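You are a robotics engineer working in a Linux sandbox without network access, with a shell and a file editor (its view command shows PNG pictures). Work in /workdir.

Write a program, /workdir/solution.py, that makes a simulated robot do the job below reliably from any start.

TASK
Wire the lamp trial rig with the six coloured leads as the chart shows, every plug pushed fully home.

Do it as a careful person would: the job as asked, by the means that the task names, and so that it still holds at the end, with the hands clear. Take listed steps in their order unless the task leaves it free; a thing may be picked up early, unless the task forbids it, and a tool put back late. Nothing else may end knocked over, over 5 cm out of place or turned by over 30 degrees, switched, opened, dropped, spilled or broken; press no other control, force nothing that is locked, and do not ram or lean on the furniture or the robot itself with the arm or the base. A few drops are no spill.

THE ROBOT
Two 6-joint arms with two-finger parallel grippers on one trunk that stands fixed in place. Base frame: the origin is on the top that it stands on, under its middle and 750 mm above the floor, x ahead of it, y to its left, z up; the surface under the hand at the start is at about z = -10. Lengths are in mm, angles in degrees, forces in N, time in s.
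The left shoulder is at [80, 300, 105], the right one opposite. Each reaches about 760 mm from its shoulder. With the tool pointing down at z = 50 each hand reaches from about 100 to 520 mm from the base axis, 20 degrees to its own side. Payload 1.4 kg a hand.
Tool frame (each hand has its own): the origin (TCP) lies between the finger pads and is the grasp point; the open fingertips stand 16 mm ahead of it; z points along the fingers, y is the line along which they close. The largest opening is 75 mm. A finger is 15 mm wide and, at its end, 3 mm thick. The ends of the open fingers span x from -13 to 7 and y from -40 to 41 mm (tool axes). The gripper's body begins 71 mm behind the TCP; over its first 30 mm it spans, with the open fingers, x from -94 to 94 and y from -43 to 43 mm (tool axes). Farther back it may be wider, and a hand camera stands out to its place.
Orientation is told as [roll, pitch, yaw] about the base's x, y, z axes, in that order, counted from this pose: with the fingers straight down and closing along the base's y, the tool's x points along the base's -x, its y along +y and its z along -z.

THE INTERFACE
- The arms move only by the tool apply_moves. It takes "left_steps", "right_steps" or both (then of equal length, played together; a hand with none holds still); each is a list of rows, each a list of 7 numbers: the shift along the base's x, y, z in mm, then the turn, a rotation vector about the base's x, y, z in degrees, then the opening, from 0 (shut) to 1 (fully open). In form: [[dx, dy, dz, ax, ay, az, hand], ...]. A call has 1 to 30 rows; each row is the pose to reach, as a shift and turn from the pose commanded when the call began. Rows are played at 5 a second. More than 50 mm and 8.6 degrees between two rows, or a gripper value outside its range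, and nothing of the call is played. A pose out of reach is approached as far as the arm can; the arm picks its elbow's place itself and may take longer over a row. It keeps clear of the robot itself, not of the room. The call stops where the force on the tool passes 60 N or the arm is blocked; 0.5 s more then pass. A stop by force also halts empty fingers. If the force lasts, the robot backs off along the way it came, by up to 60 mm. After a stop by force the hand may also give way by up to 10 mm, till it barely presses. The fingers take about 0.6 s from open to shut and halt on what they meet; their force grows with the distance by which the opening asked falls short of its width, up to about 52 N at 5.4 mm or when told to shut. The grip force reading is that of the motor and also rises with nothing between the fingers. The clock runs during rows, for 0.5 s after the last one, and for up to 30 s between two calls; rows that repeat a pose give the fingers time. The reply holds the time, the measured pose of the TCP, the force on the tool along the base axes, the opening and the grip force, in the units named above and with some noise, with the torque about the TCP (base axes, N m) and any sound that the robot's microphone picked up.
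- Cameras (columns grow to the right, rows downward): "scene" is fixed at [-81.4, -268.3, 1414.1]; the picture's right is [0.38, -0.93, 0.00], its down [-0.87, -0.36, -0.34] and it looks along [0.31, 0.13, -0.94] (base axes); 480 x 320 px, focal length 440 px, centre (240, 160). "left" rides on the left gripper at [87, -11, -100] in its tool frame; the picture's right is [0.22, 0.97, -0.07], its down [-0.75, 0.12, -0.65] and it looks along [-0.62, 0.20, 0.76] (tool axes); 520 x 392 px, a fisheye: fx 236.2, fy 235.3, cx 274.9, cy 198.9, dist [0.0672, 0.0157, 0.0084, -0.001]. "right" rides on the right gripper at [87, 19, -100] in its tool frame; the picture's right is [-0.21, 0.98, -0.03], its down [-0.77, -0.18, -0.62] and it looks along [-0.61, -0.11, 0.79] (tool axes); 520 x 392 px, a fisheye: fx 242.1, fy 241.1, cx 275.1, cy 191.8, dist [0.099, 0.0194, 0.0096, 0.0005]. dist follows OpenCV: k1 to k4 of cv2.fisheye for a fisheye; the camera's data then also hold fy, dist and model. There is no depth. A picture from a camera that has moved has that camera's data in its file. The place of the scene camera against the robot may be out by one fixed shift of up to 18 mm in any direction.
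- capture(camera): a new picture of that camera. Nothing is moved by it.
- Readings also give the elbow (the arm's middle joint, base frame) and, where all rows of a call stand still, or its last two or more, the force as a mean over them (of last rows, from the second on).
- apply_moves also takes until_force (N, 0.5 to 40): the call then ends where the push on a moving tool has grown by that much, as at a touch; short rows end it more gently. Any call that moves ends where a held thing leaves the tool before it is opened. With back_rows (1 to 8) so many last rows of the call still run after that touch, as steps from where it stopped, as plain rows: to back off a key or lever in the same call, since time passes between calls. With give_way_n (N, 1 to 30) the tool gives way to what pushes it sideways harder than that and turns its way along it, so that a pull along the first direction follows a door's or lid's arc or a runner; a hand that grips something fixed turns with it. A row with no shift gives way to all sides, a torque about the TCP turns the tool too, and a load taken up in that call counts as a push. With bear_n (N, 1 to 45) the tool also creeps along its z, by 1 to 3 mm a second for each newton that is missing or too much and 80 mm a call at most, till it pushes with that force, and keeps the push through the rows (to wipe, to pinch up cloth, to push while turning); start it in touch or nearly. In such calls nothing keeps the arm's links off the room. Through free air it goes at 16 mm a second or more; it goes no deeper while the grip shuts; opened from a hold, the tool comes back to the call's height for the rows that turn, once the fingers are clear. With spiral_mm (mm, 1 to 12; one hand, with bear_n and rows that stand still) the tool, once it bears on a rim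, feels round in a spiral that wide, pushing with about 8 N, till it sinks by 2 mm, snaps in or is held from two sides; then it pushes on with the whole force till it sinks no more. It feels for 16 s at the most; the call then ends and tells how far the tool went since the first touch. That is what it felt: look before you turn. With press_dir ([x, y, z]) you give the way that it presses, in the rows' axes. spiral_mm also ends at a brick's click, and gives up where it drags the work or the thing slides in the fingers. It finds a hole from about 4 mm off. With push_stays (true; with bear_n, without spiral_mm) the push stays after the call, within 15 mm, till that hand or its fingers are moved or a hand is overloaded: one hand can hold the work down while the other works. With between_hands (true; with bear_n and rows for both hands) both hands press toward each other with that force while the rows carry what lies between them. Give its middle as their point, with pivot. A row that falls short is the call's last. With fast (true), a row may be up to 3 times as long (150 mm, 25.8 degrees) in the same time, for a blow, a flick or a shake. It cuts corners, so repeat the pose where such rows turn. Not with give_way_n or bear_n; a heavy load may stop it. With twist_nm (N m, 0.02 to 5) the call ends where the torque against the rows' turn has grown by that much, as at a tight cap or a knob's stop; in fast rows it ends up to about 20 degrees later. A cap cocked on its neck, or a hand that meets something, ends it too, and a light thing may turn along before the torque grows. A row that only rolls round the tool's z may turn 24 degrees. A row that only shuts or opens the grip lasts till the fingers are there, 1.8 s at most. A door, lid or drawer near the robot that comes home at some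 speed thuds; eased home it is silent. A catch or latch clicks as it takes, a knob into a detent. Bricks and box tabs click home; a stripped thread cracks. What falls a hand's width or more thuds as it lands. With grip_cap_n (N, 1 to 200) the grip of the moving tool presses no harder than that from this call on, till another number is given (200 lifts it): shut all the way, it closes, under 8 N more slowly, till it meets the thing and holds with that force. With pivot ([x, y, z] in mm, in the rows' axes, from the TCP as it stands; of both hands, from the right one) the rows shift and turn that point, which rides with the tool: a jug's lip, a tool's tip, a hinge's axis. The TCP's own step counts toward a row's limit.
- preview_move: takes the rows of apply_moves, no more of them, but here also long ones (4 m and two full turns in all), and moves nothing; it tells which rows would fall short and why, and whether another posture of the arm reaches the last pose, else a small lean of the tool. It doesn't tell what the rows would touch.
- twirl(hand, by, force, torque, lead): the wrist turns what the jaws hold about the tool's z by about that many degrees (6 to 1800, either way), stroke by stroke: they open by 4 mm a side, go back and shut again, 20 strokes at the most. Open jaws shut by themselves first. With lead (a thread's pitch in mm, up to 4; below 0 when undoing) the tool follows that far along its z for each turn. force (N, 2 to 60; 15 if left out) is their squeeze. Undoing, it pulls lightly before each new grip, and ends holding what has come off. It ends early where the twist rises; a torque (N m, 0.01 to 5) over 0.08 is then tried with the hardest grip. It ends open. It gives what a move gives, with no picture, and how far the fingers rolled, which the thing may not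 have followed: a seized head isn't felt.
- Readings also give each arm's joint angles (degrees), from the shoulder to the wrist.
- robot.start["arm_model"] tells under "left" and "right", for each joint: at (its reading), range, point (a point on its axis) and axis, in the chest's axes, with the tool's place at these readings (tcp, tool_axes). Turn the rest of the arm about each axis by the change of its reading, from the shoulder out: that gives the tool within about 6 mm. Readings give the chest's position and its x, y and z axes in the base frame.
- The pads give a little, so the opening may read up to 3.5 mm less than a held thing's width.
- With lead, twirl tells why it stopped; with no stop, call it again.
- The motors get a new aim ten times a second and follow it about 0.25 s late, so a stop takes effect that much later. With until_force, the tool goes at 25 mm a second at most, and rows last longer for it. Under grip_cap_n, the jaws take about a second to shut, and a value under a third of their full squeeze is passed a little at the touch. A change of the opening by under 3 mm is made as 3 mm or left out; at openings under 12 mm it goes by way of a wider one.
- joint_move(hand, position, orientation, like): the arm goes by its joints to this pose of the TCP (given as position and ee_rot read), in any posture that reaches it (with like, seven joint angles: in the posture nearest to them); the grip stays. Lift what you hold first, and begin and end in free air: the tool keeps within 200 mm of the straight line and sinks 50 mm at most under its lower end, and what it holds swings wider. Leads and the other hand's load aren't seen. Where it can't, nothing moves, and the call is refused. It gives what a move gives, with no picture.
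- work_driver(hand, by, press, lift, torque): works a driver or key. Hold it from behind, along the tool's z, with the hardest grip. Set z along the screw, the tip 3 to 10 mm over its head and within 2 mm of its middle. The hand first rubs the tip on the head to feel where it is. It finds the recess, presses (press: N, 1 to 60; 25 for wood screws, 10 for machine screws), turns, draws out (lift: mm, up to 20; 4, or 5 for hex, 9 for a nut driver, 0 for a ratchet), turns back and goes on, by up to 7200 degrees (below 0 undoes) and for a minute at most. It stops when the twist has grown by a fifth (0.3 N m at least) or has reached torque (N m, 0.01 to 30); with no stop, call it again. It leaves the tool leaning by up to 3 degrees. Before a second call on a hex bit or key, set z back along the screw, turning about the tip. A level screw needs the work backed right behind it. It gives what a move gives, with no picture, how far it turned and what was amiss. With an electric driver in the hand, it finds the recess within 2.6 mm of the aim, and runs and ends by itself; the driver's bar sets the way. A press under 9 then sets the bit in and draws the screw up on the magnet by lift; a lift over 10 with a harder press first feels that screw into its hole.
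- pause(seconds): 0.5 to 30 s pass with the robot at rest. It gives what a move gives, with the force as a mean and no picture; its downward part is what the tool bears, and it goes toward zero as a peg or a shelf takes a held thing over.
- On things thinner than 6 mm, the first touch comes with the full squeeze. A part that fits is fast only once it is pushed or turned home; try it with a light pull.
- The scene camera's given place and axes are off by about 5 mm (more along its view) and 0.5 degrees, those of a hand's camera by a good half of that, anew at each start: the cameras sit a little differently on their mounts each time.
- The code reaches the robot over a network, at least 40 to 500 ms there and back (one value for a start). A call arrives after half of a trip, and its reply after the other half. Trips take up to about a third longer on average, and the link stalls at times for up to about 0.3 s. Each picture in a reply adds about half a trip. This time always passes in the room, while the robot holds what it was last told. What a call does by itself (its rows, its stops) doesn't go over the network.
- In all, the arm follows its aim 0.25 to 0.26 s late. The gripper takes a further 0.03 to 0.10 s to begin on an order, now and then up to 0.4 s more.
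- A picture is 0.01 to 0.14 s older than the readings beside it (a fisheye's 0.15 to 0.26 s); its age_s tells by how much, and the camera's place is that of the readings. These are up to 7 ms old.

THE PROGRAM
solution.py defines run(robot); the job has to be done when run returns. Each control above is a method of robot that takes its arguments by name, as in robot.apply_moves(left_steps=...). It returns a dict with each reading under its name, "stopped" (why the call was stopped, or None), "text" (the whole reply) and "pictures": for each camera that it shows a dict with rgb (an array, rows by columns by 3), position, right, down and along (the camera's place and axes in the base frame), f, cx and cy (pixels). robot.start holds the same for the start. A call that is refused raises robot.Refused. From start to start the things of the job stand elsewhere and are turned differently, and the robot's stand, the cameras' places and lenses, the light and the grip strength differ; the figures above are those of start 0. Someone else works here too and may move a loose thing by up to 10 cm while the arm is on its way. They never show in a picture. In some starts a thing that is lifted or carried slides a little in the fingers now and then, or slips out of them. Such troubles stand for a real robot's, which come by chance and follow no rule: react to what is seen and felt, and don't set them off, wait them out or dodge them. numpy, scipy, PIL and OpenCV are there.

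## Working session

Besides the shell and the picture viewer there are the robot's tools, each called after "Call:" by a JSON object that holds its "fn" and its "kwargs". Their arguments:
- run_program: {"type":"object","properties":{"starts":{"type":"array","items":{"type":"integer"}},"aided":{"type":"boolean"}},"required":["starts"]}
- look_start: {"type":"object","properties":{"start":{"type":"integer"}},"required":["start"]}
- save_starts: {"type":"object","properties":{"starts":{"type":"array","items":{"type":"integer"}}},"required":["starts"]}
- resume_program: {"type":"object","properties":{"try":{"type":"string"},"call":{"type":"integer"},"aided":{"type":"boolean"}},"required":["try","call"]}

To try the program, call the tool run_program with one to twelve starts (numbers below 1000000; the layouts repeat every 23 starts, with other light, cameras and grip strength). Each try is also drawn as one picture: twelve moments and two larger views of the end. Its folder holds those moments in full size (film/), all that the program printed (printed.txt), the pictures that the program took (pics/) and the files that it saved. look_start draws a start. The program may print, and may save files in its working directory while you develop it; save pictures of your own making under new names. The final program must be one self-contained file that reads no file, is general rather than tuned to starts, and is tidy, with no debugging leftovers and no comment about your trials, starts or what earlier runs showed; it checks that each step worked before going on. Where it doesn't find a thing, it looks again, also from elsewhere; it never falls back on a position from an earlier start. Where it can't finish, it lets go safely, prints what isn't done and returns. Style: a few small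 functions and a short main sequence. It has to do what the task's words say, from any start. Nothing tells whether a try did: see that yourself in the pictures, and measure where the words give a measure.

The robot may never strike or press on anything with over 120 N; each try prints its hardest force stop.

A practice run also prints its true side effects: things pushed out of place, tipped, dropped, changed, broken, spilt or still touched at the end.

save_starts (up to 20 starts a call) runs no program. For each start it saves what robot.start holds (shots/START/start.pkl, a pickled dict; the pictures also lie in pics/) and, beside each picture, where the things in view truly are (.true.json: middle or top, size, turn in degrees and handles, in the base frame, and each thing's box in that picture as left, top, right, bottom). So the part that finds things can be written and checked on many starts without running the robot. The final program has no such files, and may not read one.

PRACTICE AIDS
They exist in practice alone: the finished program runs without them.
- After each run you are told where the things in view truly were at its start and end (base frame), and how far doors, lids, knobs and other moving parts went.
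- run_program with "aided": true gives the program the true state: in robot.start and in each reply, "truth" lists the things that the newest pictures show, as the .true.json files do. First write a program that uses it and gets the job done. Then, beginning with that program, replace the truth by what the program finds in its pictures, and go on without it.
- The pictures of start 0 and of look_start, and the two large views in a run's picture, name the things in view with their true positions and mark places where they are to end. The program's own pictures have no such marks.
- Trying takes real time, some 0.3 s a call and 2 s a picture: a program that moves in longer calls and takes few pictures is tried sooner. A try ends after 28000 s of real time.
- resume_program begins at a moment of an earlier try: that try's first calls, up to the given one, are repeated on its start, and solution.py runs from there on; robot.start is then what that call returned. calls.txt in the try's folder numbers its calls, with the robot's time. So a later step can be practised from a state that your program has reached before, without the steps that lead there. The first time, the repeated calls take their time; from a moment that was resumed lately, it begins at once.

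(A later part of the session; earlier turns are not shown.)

View /workdir/v/a.png

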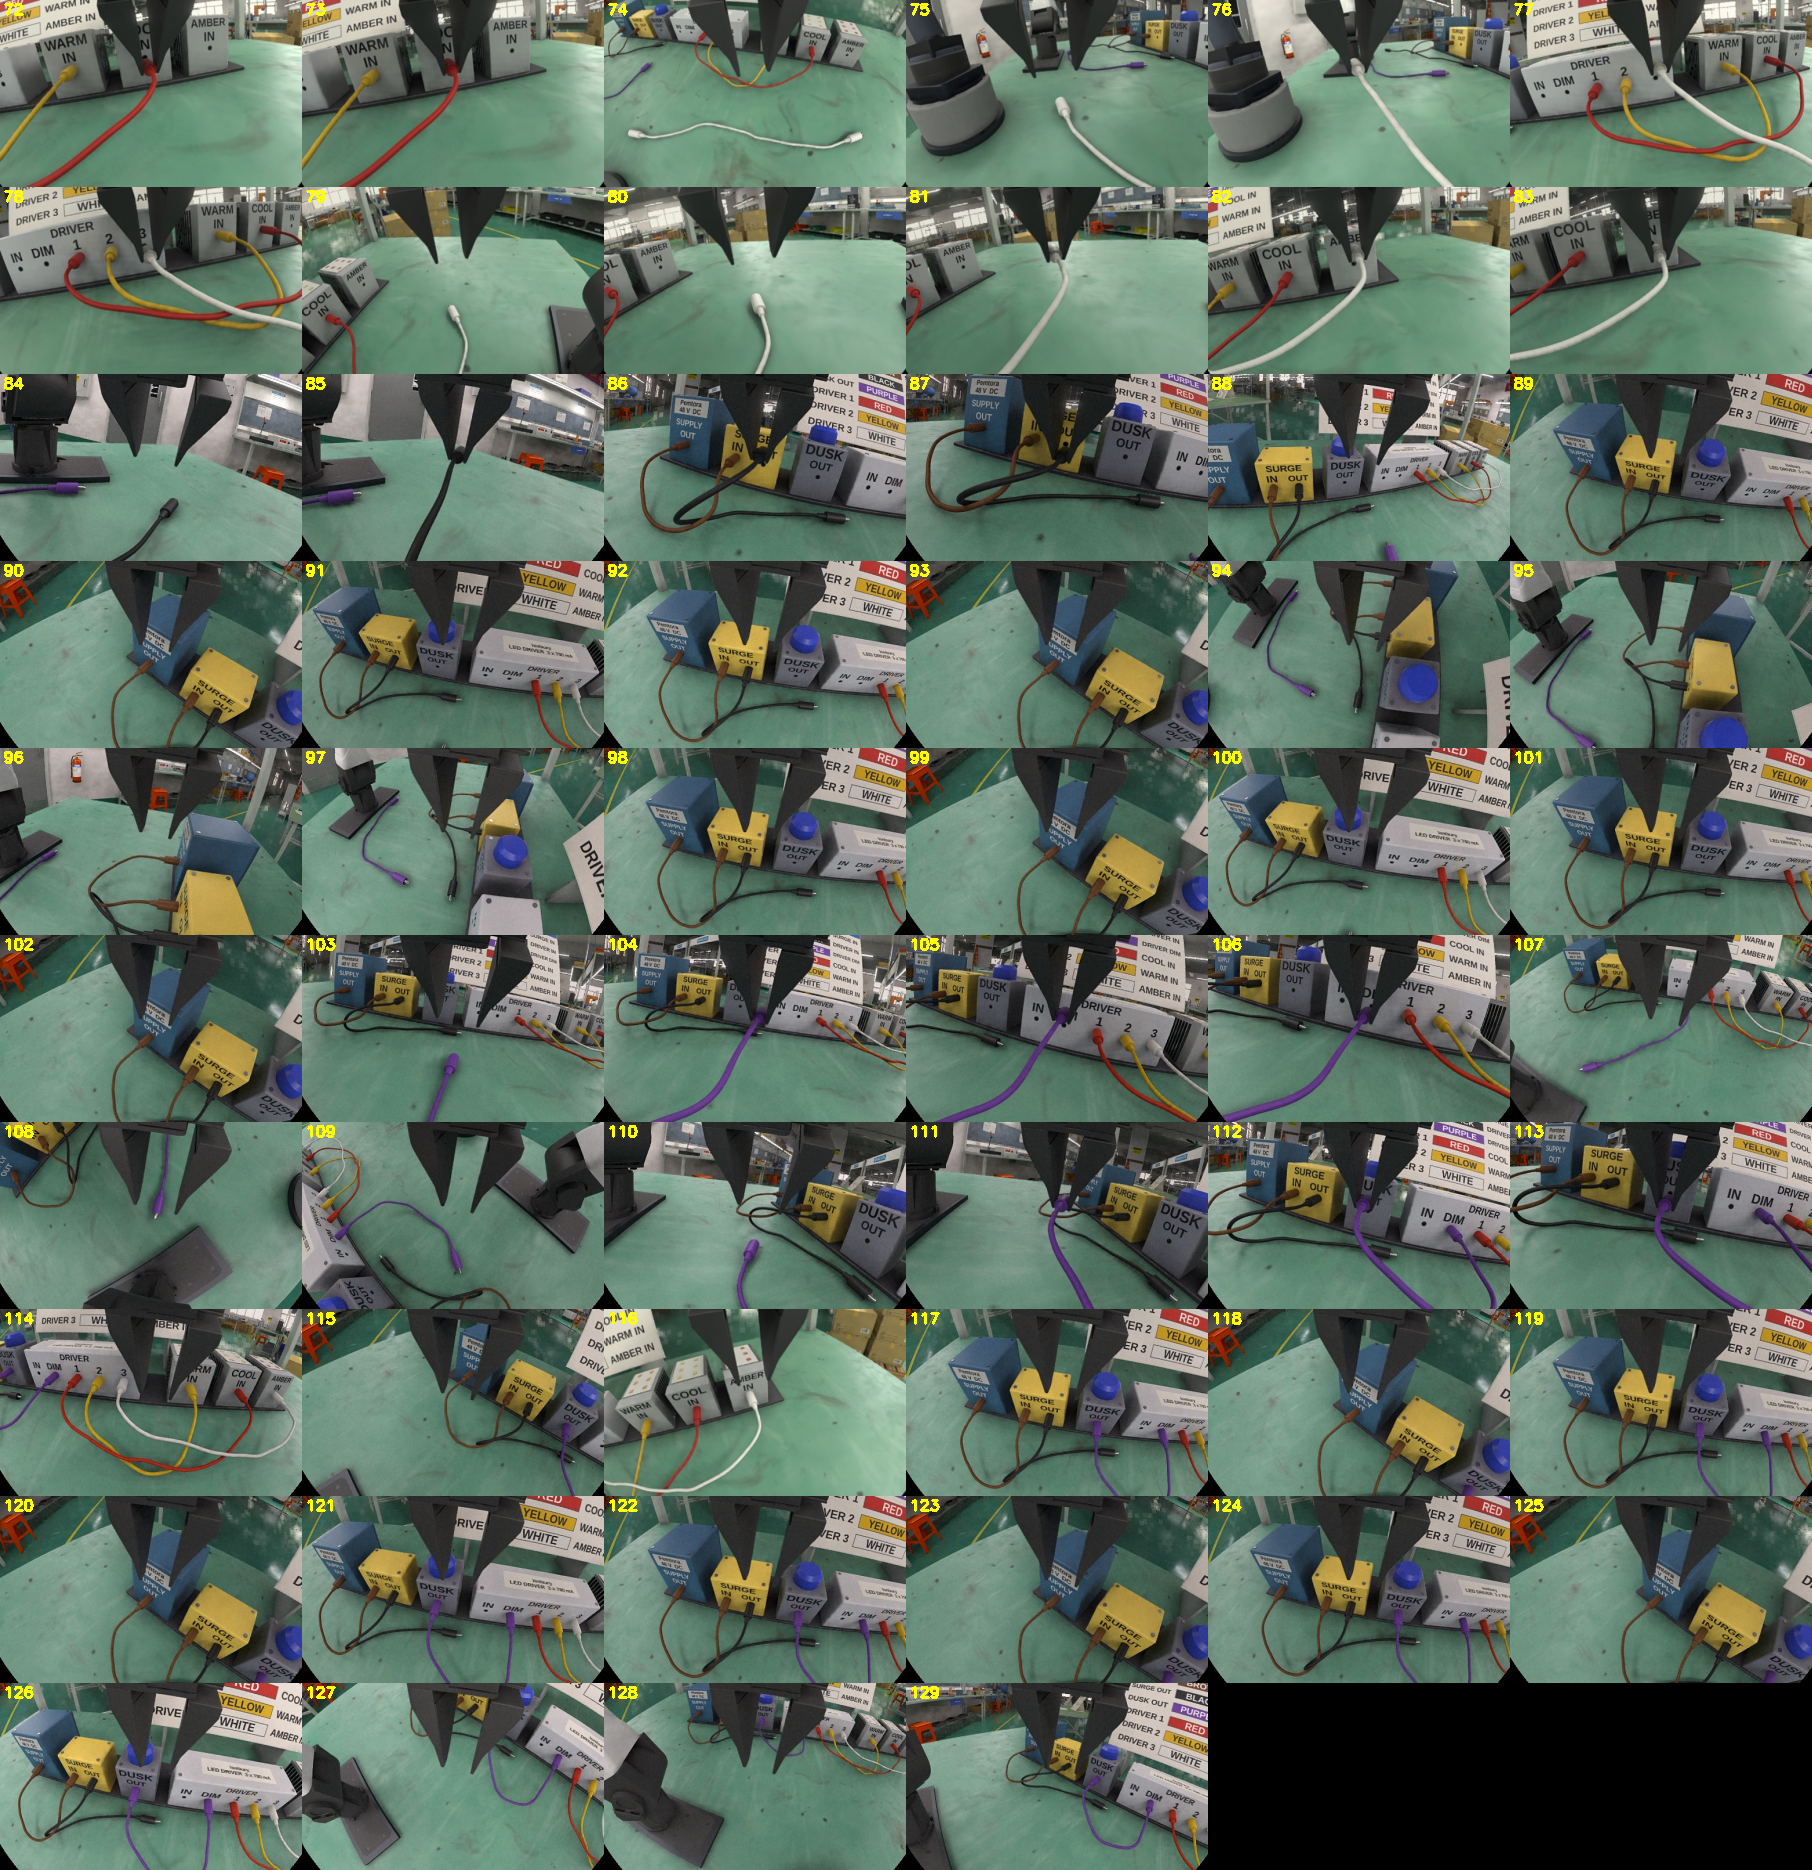

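```bash
cd /workdir && cat runs/045_start7010/printed.txt | head -80; cat src/g_task.py
```

```text
black lead: no black plug can be found and reached
black lead: the lead was not gripped
black lead: no black plug can be found and reached
black lead: no black plug can be found and reached
black lead: no black plug can be found and reached
black lead: no black plug can be found and reached
black lead: no black plug can be found and reached
black lead: no black plug can be found and reached
black lead: no black plug can be found and reached
black lead: the lead was not gripped
black lead: no black plug can be found and reached
black lead: no black plug can be found and reached
black lead: the lead was not gripped
black lead: no black plug can be found and reached
black lead: no black plug can be found and reached
black lead: no black plug can be found and reached
black lead: no black plug can be found and reached
black lead: no black plug can be found and reached
black lead: no black plug can be found and reached
black lead: no black plug can be found and reached
black lead: no black plug can be found and reached
black lead: no black plug can be found and reached
black lead: no black plug can be found and reached
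black lead: the lead was not gripped
black lead: no black plug can be found and reached
black lead: no black plug can be found and reached
black lead: no black plug can be found and reached
black lead: the lead was not gripped
black lead: no black plug can be found and reached
black lead: the lead was not gripped
Not done: no plug is home in DRIVER IN.
# ---------------------------------------------------------------- looking at the chart and for plugs

def views_of(cell, spot, yaws, tilts):
    """Looks at a spot from one posture after another, the nearest first."""
    poses = [frame(spot) @ turn(2, yaw) @ turn(1, 180 - tilt) @ frame((-25, 0, -140)) for yaw in yaws for tilt in tilts]
    postures = [(arm, arm.solve(pose, margin=3)) for arm in cell.arms for pose in poses]
    for arm, joints in sorted((each for each in postures if each[1] is not None),
                              key=lambda each: length(each[1] - each[0].joints)):
        if cell.clearance(arm, [joints]) > 20 and cell.may_take(arm, joints):
            with suppress(Trouble):
                cell.travel(arm, joints)
                yield arm.look()


def read_chart(cell):
    """A field that the views so far don't show plainly gets closer looks; one alone follows from the others."""
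    scores = np.max([text_scores(view, cell.rig) for view in cell.views], 0)
    yaws = heading(cell.rig.pose[:, 1]) + np.arange(-45, 46, 15)
    for index, field in enumerate(apply(cell.rig.pose @ BOARD, FIELDS)):
        views = itertools.islice(views_of(cell, field, yaws, (55, 70, 85)), 3)
        while best_reading(scores)[1][index] < 1 and (view := next(views, None)):
            scores = np.maximum(scores, text_scores(view, cell.rig))
    texts, plainness = best_reading(scores)
    left, colours, right = texts.reshape(3, -1)
    if np.sum(plainness < 0) > 1 or colours.min() < len(SOCKETS):
        raise Trouble("the chart can't be read")
    return {TEXTS[colour]: [TEXTS[end] for end in sorted(ends)] for colour, *ends in zip(colours, left, right)}


def look_at(cell, spot):
    """Looks down on a spot of the bench; tells which points of the map were seen well."""
    view = next(views_of(cell, spot, range(0, 360, 30), (-35, -15, 5, 25)), None)
    return cell.note_bench(view) if view else np.zeros(cell.clutter.shape, bool)


def loose_plugs(cell, colour):
    return [plug for plug in cell.plugs if plug.colour == colour]


def forget(cell, plugs):
    cell.plugs = [plug for plug in cell.plugs if all(plug is not other for other in plugs)]


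def search(cell, colour):
    """The loose plugs of a lead; looks over the bench till as many are surely known as there should be."""
    count = len(set(cell.chart[colour]) - cell.filled - cell.stuck)
    middle = np.mean([MODULES[name.split()[0]][0] for name in cell.chart[colour]])
    offsets = grid(np.arange(-440, 441, 40), np.arange(-200, 161, 40), [0]).reshape(-1, 3)
    spots = apply(cell.rig.pose, offsets[length(offsets).argsort()] + (middle, -210, -SOCKET_HEIGHT))
    doubts = [plug.pose[:3, 3] for plug in loose_plugs(cell, colour) if plug.score < SURE]
    spots = spots[(box_distance(STAND, spots) > 10) & (spots[:, 0] > -100) & cell.rig.on_bench(spots, 25)]
    spots = np.vstack([*cell.hints.pop(colour, []), *doubts, spots])
    while sum(plug.score > SURE for plug in loose_plugs(cell, colour)) < count and len(spots):
        spots = spots[~on_map(look_at(cell, spots[0]), spots) & (length(spots - spots[0]) > 70)]
    return loose_plugs(cell, colour)[:count]


# ---------------------------------------------------------------- handling plugs

# Places to try, left of and over the hole; the wide ring is for a socket that can't be seen.
FEELING = [(0, .2), (0, 2.2), (0, -1.9), (-2.1, .2), (2.1, .2), (1.6, 1.8), (-1.6, -1.5), (-1.6, 1.8), (1.6, -1.5)]
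WIDE_FEELING = FEELING + [*4 * level(range(0, 360, 30))[:, :2]]
PUSHES = 7, 17, 25, 32, 38, 43, 47  # in N


class Askew(Trouble):
    """The plug was badly held, as when it is taken from on top of a lead."""


def holds_plug(arm):
    return 10 < arm.reading("width") < 14.5


def hover(cell, grasp, plug):
    """Looks at the plug from just over the place to grip it, and gives it as seen from there."""
    arm = grasp.arm
    cell.travel(arm, arm.reach(HOVER @ plug.pose @ grasp.grip))
    forget(cell, [plug])
    arm.grip(OPEN + 12)  # so that the fingers don't hide it
    view, arm.opening = arm.look(), OPEN
    cell.note_bench(view)
    for seen in loose_plugs(cell, plug.colour):
        if apart(seen, plug) < 15 and seen.score < SURE < plug.score:  # the better look tells which way it points
            image = tints(view.rgb)
            seen.pose[:], _ = fit_lying_plug(view, image, *plug_and_ground(view, image, seen.pose), plug.pose, spin=60)
        in_reach = apart(seen, plug) < (15 if taking_posture(cell, grasp, seen.pose) is None else 25)
        if in_reach and seen.pose[:3, 0] @ plug.pose[:3, 0] > .9:
            return seen
    raise Trouble(f"the {plug.colour} plug is not where it was seen")


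def pick_up(arm, pose):
    """Sets the fingers on the bench, shuts them and lifts."""
    arm.slide(frame(10 * Z) @ pose, rest=0)
    arm.slide(ONTO_BENCH @ pose, step=5, rest=2)
    arm.grip(0)
    arm.taken_at = arm.pose()
    arm.slide(HOVER @ pose, rest=0)


def take(cell, grasp, plug):
    arm, plug = grasp.arm, hover(cell, grasp, plug)
    pick_up(arm, plug.pose @ grasp.grip)
    held = inv(arm.taken_at) @ plug.pose
    arm.tip = frame(held[:3, 3] * (1, 0, 1)) @ turn(1, heading((held[0, 0], -held[2, 0]))) @ TIP
    arm.tip = arm.tip @ turn(0, 180 * is_reversed(grasp))
    if not holds_plug(arm):
        raise Trouble(f"the {plug.colour} plug was not gripped")
    return plug


def release(arm, away):
    arm.tip = arm.taken_at = None
    arm.grip(22)
    arm.slide(frame(away) @ arm.pose(), rest=0)
    arm.opening = OPEN


def lay(cell, arm, pose):
    cell.travel(arm, arm.reach(HOVER @ pose), step=20, rest=0)
    arm.slide(pose, rest=1)
    release(arm, HOVER[:3, 3])


def move_plug(cell, grasp, plug, place):
    plug = take(cell, grasp, plug)
    lay(cell, grasp.arm, place @ grasp.grip)
    plug.pose[:] = place
    cell.laid.append(place[:3, 3])


def drag_lead(cell, grasp, pose, place):
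    cell.travel(grasp.arm, grasp.arm.reach(HOVER @ pose @ grasp.grip))
    pick_up(grasp.arm, pose @ grasp.grip)
    if grasp.arm.reading("width") < .8:
        raise Trouble("the lead was not gripped")
    lay(cell, grasp.arm, place @ grasp.grip)


def tip_from(mouth, arm):
    return (inv(mouth) @ arm.pose() @ arm.tip)[:3, 3]


def bring_tip(grasp, mouth, place, drift, tolerance):
    """Brings the pin's tip to a place from the mouth; drift, how far it lands from its aim, is renewed."""
    arm = grasp.arm
    for _ in range(4):
        arm.run_up(mouth @ frame(place - drift) @ inv(arm.tip), (4 + .4 * grasp.room) * mouth[:3, 0])
        miss = tip_from(mouth, arm) - place
        drift += miss * (place[0] < 0 or arm.opening > 0, .8, .8)  # in depth only where nothing touches
        if length(drift) > 20:
            raise Trouble("the plug doesn't follow the hand")
        if length(miss * (arm.opening > 0, 1, 1)) < tolerance:
            break


def push_in(cell, arm, mouth, in_hole=False):
    """Pushes harder and harder as long as the pin sinks in straight; tells whether the plug snapped home."""
    arm.heard, lead, first = "", arm.aim - arm.joints, tip_from(mouth, arm)
    depths, moved = [], np.zeros(3)
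    for force in PUSHES:
        astray = moved - np.clip(moved, (-99, -1.2, -1), (99, 1.2, .6))
        rest = arm.reach(mouth @ frame(first + moved - astray) @ inv(arm.tip)) + lead
        with suppress(Trouble):
            arm.push(rest, mouth[:3, :3] @ (force * X - astray))
        if "snap" in arm.heard:
            cell.snap_force = min(cell.snap_force, force)
            return True
        moved = tip_from(mouth, arm) - first
        depths.append(moved[0])
        sinks = in_hole or min(.07 * (force - 7), 1.8) <= depths[-1] - depths[0] < PIN + 3
        if not (sinks or force < cell.snap_force) or length(moved[1:]) > 5 or not holds_plug(arm):
            break
    return False


def draws_out(arm, mouth):
    """Draws the hand back, farther if it stays; tells whether the plug came along."""
    for back in (10, 18):
        with suppress(Trouble):
            arm.slide(mouth @ frame(-back * X) @ inv(arm.tip), step=5)
        if tip_from(mouth, arm)[0] < -2:
            return holds_plug(arm)
    return False


def leave_in(cell, arm, socket, home):
    (cell.filled if home else cell.stuck).add(socket)
    cell.laid.clear()
    release(arm, cell.rig.pose[:3, :3] @ (0, -10, 40))
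    if not home:
        raise Trouble(f"the plug in {socket} is not home")


def tip_to_steer(cell, arm, mouth, seen):
    """The held plug's tip, taken as less slanted than seen where the hand has no room to set it straight."""
    for tip in (seen @ turn(1, slant) for slant in (0, 2, -2, 4, -4, 6, -6, 8, -8)):
        at_home = apply(mouth @ frame(PIN * X) @ inv(tip), HAND_BALLS[:, :3])
        clear = min(box_distance(cell.rig.boxes(), at_home) - HAND_BALLS[:, 3]) > 2
        if holds_plug(arm) and clear and cell.fits(arm, mouth @ inv(tip), gap=-10, floor=20) is not None:
            return tip
    raise Askew("the plug slipped in the fingers")


def plug_in(cell, grasp, plug, socket):
    plug = take(cell, grasp, plug)
    arm, drift, lean = grasp.arm, np.zeros(3), turn(0, grasp.lean)
    as_taken, views = arm.tip, [arm.look()]
    cell.travel(arm, arm.reach(plugging_pose(cell, grasp, socket)), step=20, rest=0)
    views.append(arm.look())
    mouth = see_socket(cell, views[-1], socket) @ lean
    for offset in WIDE_FEELING if is_reversed(grasp) else FEELING:
        bring_tip(grasp, mouth, (-1 - .4 * grasp.room, 0, 0), drift, tolerance=5)
        views.append(arm.look())
        seen = see_held(views[:1] if is_reversed(grasp) else views[-3:], as_taken)
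        arm.tip = tip_to_steer(cell, arm, cell.rig.socket(socket) @ lean, seen)
        mouth = see_socket(cell, views[-1], socket) @ lean
        bring_tip(grasp, mouth, (2.5, *offset), drift, tolerance=1)
        home = push_in(cell, arm, mouth)
        if home or not draws_out(arm, mouth):
            forget(cell, [plug])
            return leave_in(cell, arm, socket, home)
    raise Askew(f"the plug didn't go into {socket}")


def press_home(cell, grasp, socket):
    """Takes a new grip on a plug that is only part way in, and pushes again."""
    arm = grasp.arm
    cell.travel(arm, arm.reach(plugging_pose(cell, grasp, socket)))
    mouth = see_socket(cell, arm.look(), socket) @ turn(0, grasp.lean)
    arm.tip = inv(grasp.grip) @ TIP
    bring_tip(grasp, mouth, (PIN - 4, 0, -1), np.zeros(3), tolerance=2)
    arm.grip(0)
    cell.stuck.remove(socket)
    if not holds_plug(arm):
        raise Trouble(f"no plug is in {socket}")
    leave_in(cell, arm, socket, push_in(cell, arm, mouth, in_hole=True))


def let_go(cell, arm):
    """Draws what the hand holds clear of the rig and, if it came along, lays it back where it was taken."""
    def at_rig():
        return arm.tip is not None and tip_from(cell.rig.pose, arm)[1] > -8

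    for back in (25, 50):
        with suppress(Trouble):
            if at_rig():
                arm.slide(frame(-back * cell.rig.pose[:3, 1]) @ arm.pose(), step=8, rest=1)
    with suppress(Trouble):
        if arm.taken_at is not None and arm.reading("width") > .8 and not at_rig():
            lay(cell, arm, arm.taken_at)
    with suppress(Trouble):
        if arm.opening < OPEN or arm.tip is not None:
            release(arm, 30 * Z)


# ---------------------------------------------------------------- the job

def next_steps(cell, colour, move_first):
    """What can be done next for a lead, the best first; each is a function and its arguments."""
    sockets, taken = cell.chart[colour], cell.filled | cell.stuck
    for socket in cell.stuck.intersection(sockets):
        yield from ((press_home, grasp, socket) for grasp in plugging_grasps(cell, socket)[:3])
    if taken >= set(sockets):
        return
    plugs = sorted(search(cell, colour), key=lambda plug: apply(inv(cell.rig.pose) @ plug.pose, 100 * X)[0])
    ends = [end for end in zip(plugs[:1] + plugs[-1:], sockets, (1, -1)) if end[1] not in taken]
    if len(plugs) == 1:
        ends.sort(key=lambda end: length((cell.rig.socket(end[1]) - plugs[0].pose)[:3, 3]))
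    anchor = next((cell.rig.socket(name)[:3, 3] for name in sockets if name in taken), None)
    for plug in plugs:
        if fenced_in(cell, plug.pose[:3, 3]):
            yield from itertools.islice(ways_to_drag(cell, colour, plug, anchor, anywhere=False), 1)
    moves = (way for end in ends for way in ways_to_move(cell, *end, anchor))
    yield from itertools.islice(moves, move_first)
    for end in ends:
        if anchor is None and is_cramped(cell, end[1]):  # goes first, while the lead can still be laid freely
            yield from itertools.islice(itertools.chain(ways_to_plug(cell, *end), ways_to_move(cell, *end, None)), 1)
    yield from itertools.islice((way for end in ends for way in ways_to_plug(cell, *end)), 2)
    yield from itertools.islice(moves, 1)
    yield from ways_to_drag(cell, colour, next((plug for plug in plugs if plug.score > SURE), None), anchor)


def step(cell, colour, troubles):
    """Does one step for a lead; from the second trouble in a row on, it chooses another each time."""
    move_first = any(isinstance(trouble, Askew) for trouble in troubles)
    steps = list(itertools.islice(next_steps(cell, colour, move_first), max(len(troubles), 1)))
    if not steps:
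        raise Trouble(f"no {colour} plug can be found and reached")
    action, *arguments = steps[-1]
    action(cell, *arguments)


def wire(cell, colour):
    """Works at a lead till both its plugs are home, or too much has failed."""
    troubles = []
    for _ in range(14):
        if cell.filled >= set(cell.chart[colour]) or len(troubles) > 4:
            return
        try:
            step(cell, colour, troubles)
            troubles.clear()
        except Trouble as trouble:
            print(f"{colour} lead: {trouble}")
            troubles.append(trouble)
            for arm in cell.arms:
                let_go(cell, arm)
        cell.hints[colour] = [plug.pose[:3, 3] for plug in loose_plugs(cell, colour)]
        forget(cell, loose_plugs(cell, colour))
        cell.contrast *= 0


def precedence(cell, colour):
    """First the leads that would fence in no other plug, and of those the one nearest to the rig."""
    others = [plug for plug in cell.plugs if plug.colour != colour and plug.score > SURE]
    distances = [-(inv(cell.rig.pose) @ plug.pose)[1, 3] for plug in loose_plugs(cell, colour)[:2]]
    return sum(in_bow(cell, colour, plug.pose[:3, 3], spare=25) for plug in others), np.mean(distances or [np.inf])


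def wire_all(cell):
    for _ in range(6):
        waiting = list(cell.chart)
        while waiting:
            waiting.sort(key=lambda colour: precedence(cell, colour))
            wire(cell, waiting.pop(0))
        with suppress(Trouble):
            check_sockets(cell)
        if cell.filled == set(SOCKETS):
            break


def run(robot):
    cell = Cell(robot)
    try:
        calibrate(cell)
        cell.chart = read_chart(cell)
        wire_all(cell)
    except Trouble as trouble:
        print(trouble)
    cell.park_both()
    missing = sorted(set(SOCKETS) - cell.filled)
    print(f"Not done: no plug is home in {', '.join(missing)}." if missing else "All twelve plugs are home.")
```

```bash
cd /workdir && cat src/f_plan.py
```

```text
# ---------------------------------------------------------------- choosing how to take a plug

HOVER = frame(60 * Z)
ONTO_BENCH = frame(-6 * Z)
# grip: the tool's pose in the plug's axes; lean: the hand's turn about the plug as it is pushed in;
# room: how far the plug is drawn back from the socket for its run-up.
Grasp = namedtuple("Grasp", "arm grip lean room", defaults=[0, 0])


def grip_pose(tilt, back=0, flip=0):
    """The fingertips at the plug's underside, back mm behind its middle, the hand tilted back by tilt."""
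    underside = frame((-back, 0, -RADIUS)) @ turn(2, flip)
    return underside @ turn(1, 180 - tilt) @ frame((-1 - 5 * np.sign(tilt), 0, -15))


PLUGGING_GRIPS = [grip_pose(tilt, back=7) for tilt in (36, 40)]
REVERSED_GRIPS = [grip_pose(tilt, back=5, flip=180) for tilt in (0, -10)]  # need no room behind, but see no socket
ROOMS = 20, 12, 6
LEANS = [0], [-20, 20], [-40, 40], [-55, 55]
MOVING_GRIPS = [grip_pose(tilt, flip=flip) for tilt in (0, 20, -20, 35, -35) for flip in (0, 180)]


def is_reversed(grasp):
    return grasp.grip[1, 1] < 0


def taking_posture(cell, grasp, pose, ask=False):
    """The joint angles with which a plug that lies at this pose is gripped, or None; ask: also ask the robot."""
    for lift, gap, floor in ((frame(), 3, -8), (HOVER, 6, FLOOR)):
        above = cell.fits(grasp.arm, lift @ pose @ grasp.grip, gap, floor)
        if above is None or own_gap(arm_balls(frame(), above)) < 12:
            return None
    joints = grasp.arm.solve(ONTO_BENCH @ pose @ grasp.grip)
    refused = ask and joints is not None and not cell.may_take(grasp.arm, *np.linspace(above, joints, 4))
    return None if refused else joints


def plugging_pose(cell, grasp, socket, place=None):
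    """The tool's pose with the plug's tip at this place from the socket, else where the socket is first looked at."""
    tip = cell.rig.socket(socket) @ frame(place or (-grasp.room, 0, 28))
    return tip @ turn(0, grasp.lean) @ inv(TIP) @ grasp.grip


def plugging_grasps(cell, socket):
    """The plainest grasps with which a plug can be pushed into this socket, the nearer arm first."""
    def works(grasp):
        *poses, beyond = (plugging_pose(cell, grasp, socket, place)
                          for place in (None, (-grasp.room - 6, 0, 0), (PIN, 0, 0), (20, 0, 40)))
        postures = [cell.fits(grasp.arm, pose, gap=3) for pose in poses] + [grasp.arm.solve(beyond, margin=5)]
        return all(joints is not None for joints in postures) and cell.may_take(grasp.arm, *postures[:2])

    arms = sorted(cell.arms, key=lambda arm: length(FEET[arm.name] - cell.rig.socket(socket)[:3, 3]))
    for grips, room, leans in itertools.product((PLUGGING_GRIPS, REVERSED_GRIPS), ROOMS, LEANS):
        grasps = list(filter(works, itertools.starmap(Grasp, itertools.product(arms, grips, leans, [room]))))
        if grasps:
            return grasps
    raise Trouble(f"{socket} is out of reach")


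def is_cramped(cell, socket):
    plainest = plugging_grasps(cell, socket)[0]
    return is_reversed(plainest) or plainest.room < ROOMS[0] or abs(plainest.lean) > 20


def moving_grasps(cell, pose):
    """The grasps with which something that lies at this pose can be taken, each with its posture."""
    grasps = itertools.starmap(Grasp, itertools.product(cell.arms, MOVING_GRIPS))
    postures = [(grasp, taking_posture(cell, grasp, pose, ask=True)) for grasp in grasps]
    return [(grasp, joints) for grasp, joints in postures if joints is not None]


def swing(cell, pose, side):
    """How far a plug is turned away from the rig, counted the way round that leaves its lead unlooped.

    side is 1 for the lead's left end and -1 for its right one."""
    return (heading(pose[:3, 0]) - heading(cell.rig.pose[:, 1]) - 90 * side + 180) % 360 - 180 + 90 * side


def turns_by(start, end, angle):
    """Whether the hand, between these postures, turns by that angle and not the other way round."""
    return start is not None and end is not None and abs((end - start) @ (1, 0, 0, 0, 0, -1) - angle) < 180


def carrying_grasp(cell, starts, place, angle):
    """The first of these grasps with which the hand can go on to this place, turning by angle, or None."""
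    for grasp, start in starts:
        end = taking_posture(cell, grasp, place)
        if turns_by(start, end, angle) and cell.may_take(grasp.arm, end):
            return grasp


def mouths(cell, colour):
    return [cell.rig.socket(name)[:3, 3] for name in cell.chart[colour]]


def in_bow(cell, colour, spots, spare=0):
    """Which spots lie between the rig and the bow that this lead makes once it is wired."""
    left, right = mouths(cell, colour)
    local = (spots - (left + right) / 2) @ cell.rig.pose[:3, :2]
    return length(local / (length(right - left) / 2 + 20 + spare, 140 + spare)) < 1


def fenced_in(cell, spots):
    """Which spots lie behind a wired lead; a plug lifted from there would be threaded through it."""
    return sum(in_bow(cell, colour, spots) * (cell.filled >= set(ends)) * 1 for colour, ends in cell.chart.items()) > 0


def roomy(cell, spots):
    """Which spots lie in the open before the rig."""
    from_foot = np.min([length(spots - foot) for foot in FEET.values()], 0)
    before_rig = (apply(inv(cell.rig.pose), spots)[:, 1] < -70) & cell.rig.on_bench(spots, 50) & ~fenced_in(cell, spots)
    return before_rig & (160 < from_foot) & (from_foot < 500) & (length(spots) > 140) & (spots[:, 0] > 30)


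def places_to_lay(cell, plug, socket, side, anchor):
    """Places for a plug and the turn to each; first those that are bare and bend its lead gently."""
    start, mouth = plug.pose[:3, 3], cell.rig.socket(socket)[:3, 3]
    spots = start + cell.random.uniform((-300, -300, 0), (300, 300, 0), (4000, 3))
    swings = cell.random.uniform(-150, 150, len(spots))
    turns = swings - swing(cell, plug.pose, side)
    bent = apply(plug.pose, 140 * (np.sinc(turns / 360)[:, None] * level(turns / 2) - X))
    costs = length(spots - bent) + .6 * abs(turns) + 1500 * on_map(cv2.blur(cell.clutter, (35, 35)), spots)
    for earlier in cell.laid[:-1]:  # places at which it didn't stay
        costs += 200 * (length(spots - earlier) < 100)
    allowed = roomy(cell, spots)
    if anchor is not None:
        allowed &= length(spots - anchor) < max(length(start - anchor), length(mouth - anchor))
    return [(frame(spots[i], plug.pose[:3, :3]) @ turn(2, turns[i]), turns[i]) for i in np.argsort(costs) if allowed[i]]


def ways_to_plug(cell, plug, socket, side):
    for grasp in plugging_grasps(cell, socket):
        start = taking_posture(cell, grasp, plug.pose)
        end = grasp.arm.solve(plugging_pose(cell, grasp, socket))
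        if turns_by(start, end, -swing(cell, plug.pose, side)) and cell.may_take(grasp.arm, start):
            yield plug_in, grasp, plug, socket


def ways_to_move(cell, plug, socket, side, anchor):
    """Ways to lay a plug where it can be taken to its socket, if possible even after it has swung back."""
    def suits(place, spare, ask):
        swung = (place @ frame(-30 * X) @ turn(2, by) @ frame(30 * X) for by in (-spare, spare, 0))
        return all(any(taking_posture(cell, grasp, pose, ask) is not None for grasp in later) for pose in swung)

    starts, later = moving_grasps(cell, plug.pose), plugging_grasps(cell, socket)
    places = places_to_lay(cell, plug, socket, side, anchor) if starts else []
    for spare, (place, angle) in itertools.product((25, 5), places):
        grasp = suits(place, spare, ask=False) and carrying_grasp(cell, starts, place, angle)
        if grasp and suits(place, spare, ask=True):
            yield move_plug, grasp, plug, place


def free_stretches(cell, colour, plug, anchor, anywhere):
    """Poses at which a lead lies free to be gripped, anywhere or only in the open; plug is None if it is hidden."""
    if plug:
        for back in (90, 200):
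            look_at(cell, apply(plug.pose, -back * X))
        near = length(BENCH_MAP - apply(plug.pose, -120 * X)) < 220
    else:
        near = length(BENCH_MAP - np.mean(mouths(cell, colour), 0)) < 550
    near &= (box_distance(cell.obstacles(), BENCH_MAP) > 12) & (anywhere | ~fenced_in(cell, BENCH_MAP))
    if anchor is not None:
        near &= length(BENCH_MAP - anchor) > 100  # nearer to its socket the lead hangs in the air
    height = frame((cell.rig.bench() + RADIUS) * Z)
    return [height @ pose for pose in find_lead(cell.contrast * near[..., None], colour)]


def ways_to_drag(cell, colour, plug, anchor, anywhere=True):
    """Ways to draw a plug into the open by its lead; anchor is where its other end is plugged in, or None."""
    poses = free_stretches(cell, colour, plug, anchor, anywhere)
    if not poses:
        return
    start, span = cell.rig.pose[:3, 3] if anchor is None else anchor, length(np.subtract(*mouths(cell, colour)))
    end = (plug.pose if plug else max(poses, key=lambda pose: length(pose[:3, 3] - start)))[:3, 3]
    for pose in sorted(poses, key=lambda pose: abs(length(pose[:3, 3] - end) - 70))[::4]:
        spots = pose[:3, 3] + cell.random.uniform((-200, -200, 0), (200, 200, 0), (400, 3))
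        pulls = length(spots - end) - length(pose[:3, 3] - end)
        costs = length(spots - pose[:3, 3]) - .7 * pulls - 200 * roomy(cell, end + pulls[:, None] * unit(spots - end))
        costs += 500 * (pulls < 70)
        allowed = (pulls > 35) & roomy(cell, spots)
        if anchor is not None:
            at_plug = plug and length(pose[:3, 3] - apply(plug.pose, -60 * X)) < 40
            allowed &= length(spots - anchor) < max(length(pose[:3, 3] - anchor), 130, span if at_plug else 0)
        starts = moving_grasps(cell, pose) if allowed.any() else []
        for place in (frame(spots[i], pose[:3, :3]) for i in np.argsort(costs) if allowed[i]):
            grasp = carrying_grasp(cell, starts, place, 0)
            if grasp:
                yield drag_lead, grasp, pose, place
                break
```

```bash
cd /workdir && cat src/e_cell.py
```

```text
# ---------------------------------------------------------------- the work place

FLOOR = 25  # height over the bench that is left to the leads
STAND = [box(frame(), -20 * Z, 32 * Z, 54), box(frame(), 0 * Z, 95 * Z, 32), box(frame(), -40 * X, 1400 * Z, 18)]
STAND += [box(frame(foot), (-44, -110, -20), (44, 110, 3)) for foot in FEET.values()]
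STAND += [box(frame(foot), 0 * Z, 70 * Z, 33) for foot in FEET.values()]


def look_for_rig(arms):
    scene, views = View(arms[0].call("capture", camera="scene")["pictures"]["scene"]), [arm.look() for arm in arms]
    balls = np.vstack([arm.balls(arm.joints) for arm in arms])
    return spot_rig([scene, *views], [ball_mask(scene, balls), *map(gripper_mask, views)])


class Cell:
    """The two arms, the rig, and what is known to be in its sockets."""

    def __init__(self, robot):
        self.arms = [Arm(robot, name) for name in FEET]
        self.rig = look_for_rig(self.arms)
        for arm in self.arms:
            arm.parked = parking_posture(self.rig, FEET[arm.name])
        self.views = []  # of the rig's front
        self.chart = {}  # for each colour its left and its right socket
        self.filled, self.stuck = set(), set()  # sockets whose plug is home, or only part way in
        self.plugs = []  # that lie loose
        self.hints = {}  # for each colour, where to look first
        self.laid = []  # where plugs were laid since one last went home
        self.clutter, self.contrast = np.full(BENCH_MAP.shape[:2], .2), 0 * BENCH_MAP
        self.margin = 45  # that the arms keep from everything on their way; less once they are calibrated
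        self.doubt = 20  # by which the rig counts as larger till it is measured
        self.snap_force = 30  # by which a pin that is on its hole has begun to sink
        self.random = np.random.default_rng(0)

    def note_bench(self, view):
        """Renews the list of loose plugs and the map of clutter; tells which points were seen well."""
        plane = BENCH_MAP + (self.rig.bench() + RADIUS) * Z
        seen = in_sight(view, plane, self.obstacles()) & self.rig.on_bench(plane)
        well_seen = cv2.erode(seen.astype(np.uint8), np.ones((19, 19))) > 0
        if well_seen.any():
            found, contrast = find_plugs(view, plane, seen)
            self.contrast[seen], self.clutter[seen] = contrast[seen], length(contrast[seen]) > .25
            earlier = [plug for plug in self.plugs
                       if not on_map(well_seen, plug.pose[:3, 3]) or any(apart(plug, new) < 6 for new in found)]
            self.plugs = []
            for plug in sorted(found + earlier, key=lambda plug: -plug.score):
                if all(apart(plug, kept) > (22 if plug.colour == kept.colour else 10) for kept in self.plugs):
                    self.plugs.append(plug)
        return well_seen

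    def obstacles(self):
        rig = [(into, half, rounding + self.doubt) for into, half, rounding in self.rig.boxes()]
        return rig + STAND + [box(self.rig.socket(name), -34 * X, 0 * X, 8) for name in self.filled]

    def other(self, arm):
        return self.arms[1 - self.arms.index(arm)]

    def clearance(self, arm, path, floor=FLOOR):
        """The gap between the arm and everything else, for each posture of a path."""
        balls = np.array([arm.balls(joints) for joints in path])
        centres, radii = balls[:, 3:, :3], balls[:, 3:, 3]
        fixed = np.minimum(box_distance(self.obstacles(), centres), centres[..., 2] - self.rig.bench() - floor)
        other = self.other(arm).balls(self.other(arm).parked)
        return np.min([(fixed - radii).min(1), [min(ball_gap(each, other) - 35, own_gap(each)) for each in balls],
                       *(length((path - joints) * SWEEP) - 15 for joints in arm.barred)], 0)

    def fits(self, arm, pose, gap, floor=FLOOR):
        """The joint angles for a pose at which the arm keeps clear, or None."""
        joints = arm.solve(pose)
        return joints if joints is not None and self.clearance(arm, [joints], floor) >= gap else None

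    def may_take(self, arm, *postures):
        """Whether the robot lets the arm go through these postures and bend its elbow a little more."""
        aims = [*np.linspace(arm.aim, postures[0], 10)[1:-1], *postures, postures[-1] + (0, 0, 1.5, 0, 0, 0)]
        rows, why = arm.refused_rows(aims)
        if "other arm" in why:
            self.park(self.other(arm))
            rows, why = arm.refused_rows(aims)
        return not rows or rows[-1] <= 8 or rows[0] <= 6 and "another posture" in why

    def routes(self, arm, goal, step):
        """First the least bent ways that keep the margin, or gain it soon if they start or end closer."""
        first, last = self.clearance(arm, [arm.joints, goal]) - 2
        narrow = []
        for size in np.linspace(0, 200, 150):
            path = arm.arc(goal, size * unit(self.random.normal(size=3) + Z / 2), step)
            if path is not None:
                gain = 3 * np.arange(len(path))
                wanted = np.minimum(np.minimum(first + gain, last + gain[::-1]), self.margin)
                lack = (wanted - self.clearance(arm, path)).max()
                if lack <= 0:
                    yield path
                elif lack < self.margin / 2:
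                    narrow.append((lack, size, path))
        yield from (path for _, _, path in sorted(narrow))

    def travel(self, arm, goal, step=35, rest=3):
        """Only one arm is out at a time."""
        if goal is not arm.parked:
            self.park(self.other(arm))
        routes = self.routes(arm, goal, step)
        path = next(routes, None)
        if path is None:
            raise Trouble(f"no free way for the {arm.name} arm")
        if not arm.may_follow(path):
            path = next(filter(arm.may_follow, itertools.islice(routes, 7, None, 8)), path)
        arm.go_warily(path, rest)
        if not arm.aim_is_known or rest and arm.is_off_aim():
            with suppress(Trouble):
                arm.renew_aim()

    def park(self, arm):
        if abs(arm.joints - arm.parked).max() > 5:
            self.travel(arm, arm.parked, rest=0)

    def park_both(self):
        for arm in self.arms:
            with suppress(Trouble):
                self.park(arm)


# ---------------------------------------------------------------- measuring the rig and the arms

def softened(misses, scale):
    """Residuals in which those far beyond scale count for little."""
    size = length(misses)[:, None] / scale + 1e-9
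    return (misses / scale * np.sqrt(np.log1p(size ** 2)) / size).ravel()


def mark_misses(view, rig, marks):
    return (unit(apply(inv(view.pose), rig.points(marks[:, 0], marks[:, 1]))) - marks[:, 2]) * view.focal[0]


def viewpoints(cell, arm, count):
    """Postures, as unlike as can be, from which the arm's camera sees the rig's front."""
    found = []
    for _ in range(3000):
        across, back, up, swing, tilt = cell.random.uniform((-450, -240, 30, -95, -10), (450, -70, 120, 95, 40))
        pose = cell.rig.pose @ frame((across, back, up)) @ turn(2, 90 + swing) @ turn(1, 180 - tilt)
        if len(found) < 150 and abs(across - 1.5 * swing) < 430 and length(pose[:2, 3] - FEET[arm.name][:2]) < 500:
            joints = cell.fits(arm, pose, gap=42)
            found += [] if joints is None else [joints]
    chosen = found[:1]
    while len(chosen) < min(count, len(found)):
        chosen.append(found[cdist(found, chosen).min(1).argmax()])
    return sorted(chosen, key=lambda joints: joints[5] - joints[0])


def fit_errors(cell, tolerance):
    """Finds the rig's place and size and the arms' errors that best explain the marks in all views."""
    spread = np.r_[50, 50, 15, 5, .04, ERROR_SPREAD.ravel(), ERROR_SPREAD.ravel()]
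    expected = np.r_[cell.rig.pose[:3, 3], heading(cell.rig.pose[:, 1]), 1, np.zeros(2 * ERROR_SPREAD.size)]

    def residuals(numbers):
        cell.rig = rig_at(*numbers[:5])
        for arm, errors in zip(cell.arms, numbers[5:].reshape(2, -1, 6)):
            arm.errors = errors.copy()
        misses = np.vstack([mark_misses(view.arm.place_view(view), cell.rig, view.marks) for view in cell.views])
        return np.r_[softened(misses, tolerance), (numbers - expected) / spread]

    start = np.r_[expected[:4], cell.rig.size, np.ravel([arm.errors for arm in cell.arms])]
    residuals(least_squares(residuals, start, x_scale=spread, max_nfev=7).x)


def recognise_rig(cell):
    """Fits ever more closely; tells how many marks in a view lie just where the fit puts them, for the worse arm."""
    for arm in cell.arms:
        arm.errors = np.zeros_like(ERROR_SPREAD)
    for reach, tolerance in ((70, 25), (30, 10), (15, 4), (8, 2), (5, 1)):
        for view in cell.views:
            view.marks = (find_names if reach > 20 else find_marks)(view.arm.place_view(view), cell.rig, reach)
        fit_errors(cell, tolerance)
    return min(np.mean([np.sum(length(mark_misses(view, cell.rig, view.marks)) < 2)
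                        for view in cell.views if view.arm is arm]) for arm in cell.arms)


def calibrate(cell):
    """Looks at the rig's front from many postures of each arm; if too little is recognised, seeks the rig anew."""
    cell.park_both()
    for enough in (5, 4, 3):
        for arm in cell.arms:
            for joints in viewpoints(cell, arm, 12):
                with suppress(Trouble):
                    cell.travel(arm, joints, step=25)
                    cell.views.append(arm.look())
        if {view.arm for view in cell.views} == set(cell.arms) and recognise_rig(cell) > enough:
            cell.margin, cell.doubt = 15, 0
            for view in cell.views:
                cell.note_bench(view)
            return
        cell.park_both()
        cell.rig = look_for_rig(cell.arms)
    raise Trouble("the rig was not recognised")


def open_holes(cell, marks):
    """The sockets whose holes are among these marks."""
    points = cell.rig.points(marks[:, 0], marks[:, 1])
    return {name for name in SOCKETS if np.any(length(points - cell.rig.socket(name)[:3, 3]) < 1)}


def check_sockets(cell):
    """Looks again from where the empty sockets were seen; a hole shows only if no plug is in it."""
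    views, unchecked = list(cell.views), set(SOCKETS)
    while views:
        views.sort(key=lambda view: len(open_holes(cell, view.marks) & unchecked))
        view = views.pop()
        if sought := open_holes(cell, view.marks) & unchecked:
            with suppress(Trouble):
                cell.travel(view.arm, view.joints)
                empty = open_holes(cell, find_marks(view.arm.look(), cell.rig, 5))
                cell.filled -= empty
                cell.stuck = (cell.stuck | sought) - empty - cell.filled
                unchecked -= sought


def see_socket(cell, view, name):
    """Where a socket is against the hand, by the marks around it."""
    marks = find_marks(view, cell.rig, 12)

    def rig(six):
        return Rig(view.tool @ nudge(six) @ inv(view.tool) @ cell.rig.pose, cell.rig.size)

    def residuals(six):
        return np.r_[softened(mark_misses(view, rig(six), marks), .7), six / (4, 4, 4, .5, .5, .5)]

    return rig(least_squares(residuals, np.zeros(6)).x).socket(name)
```

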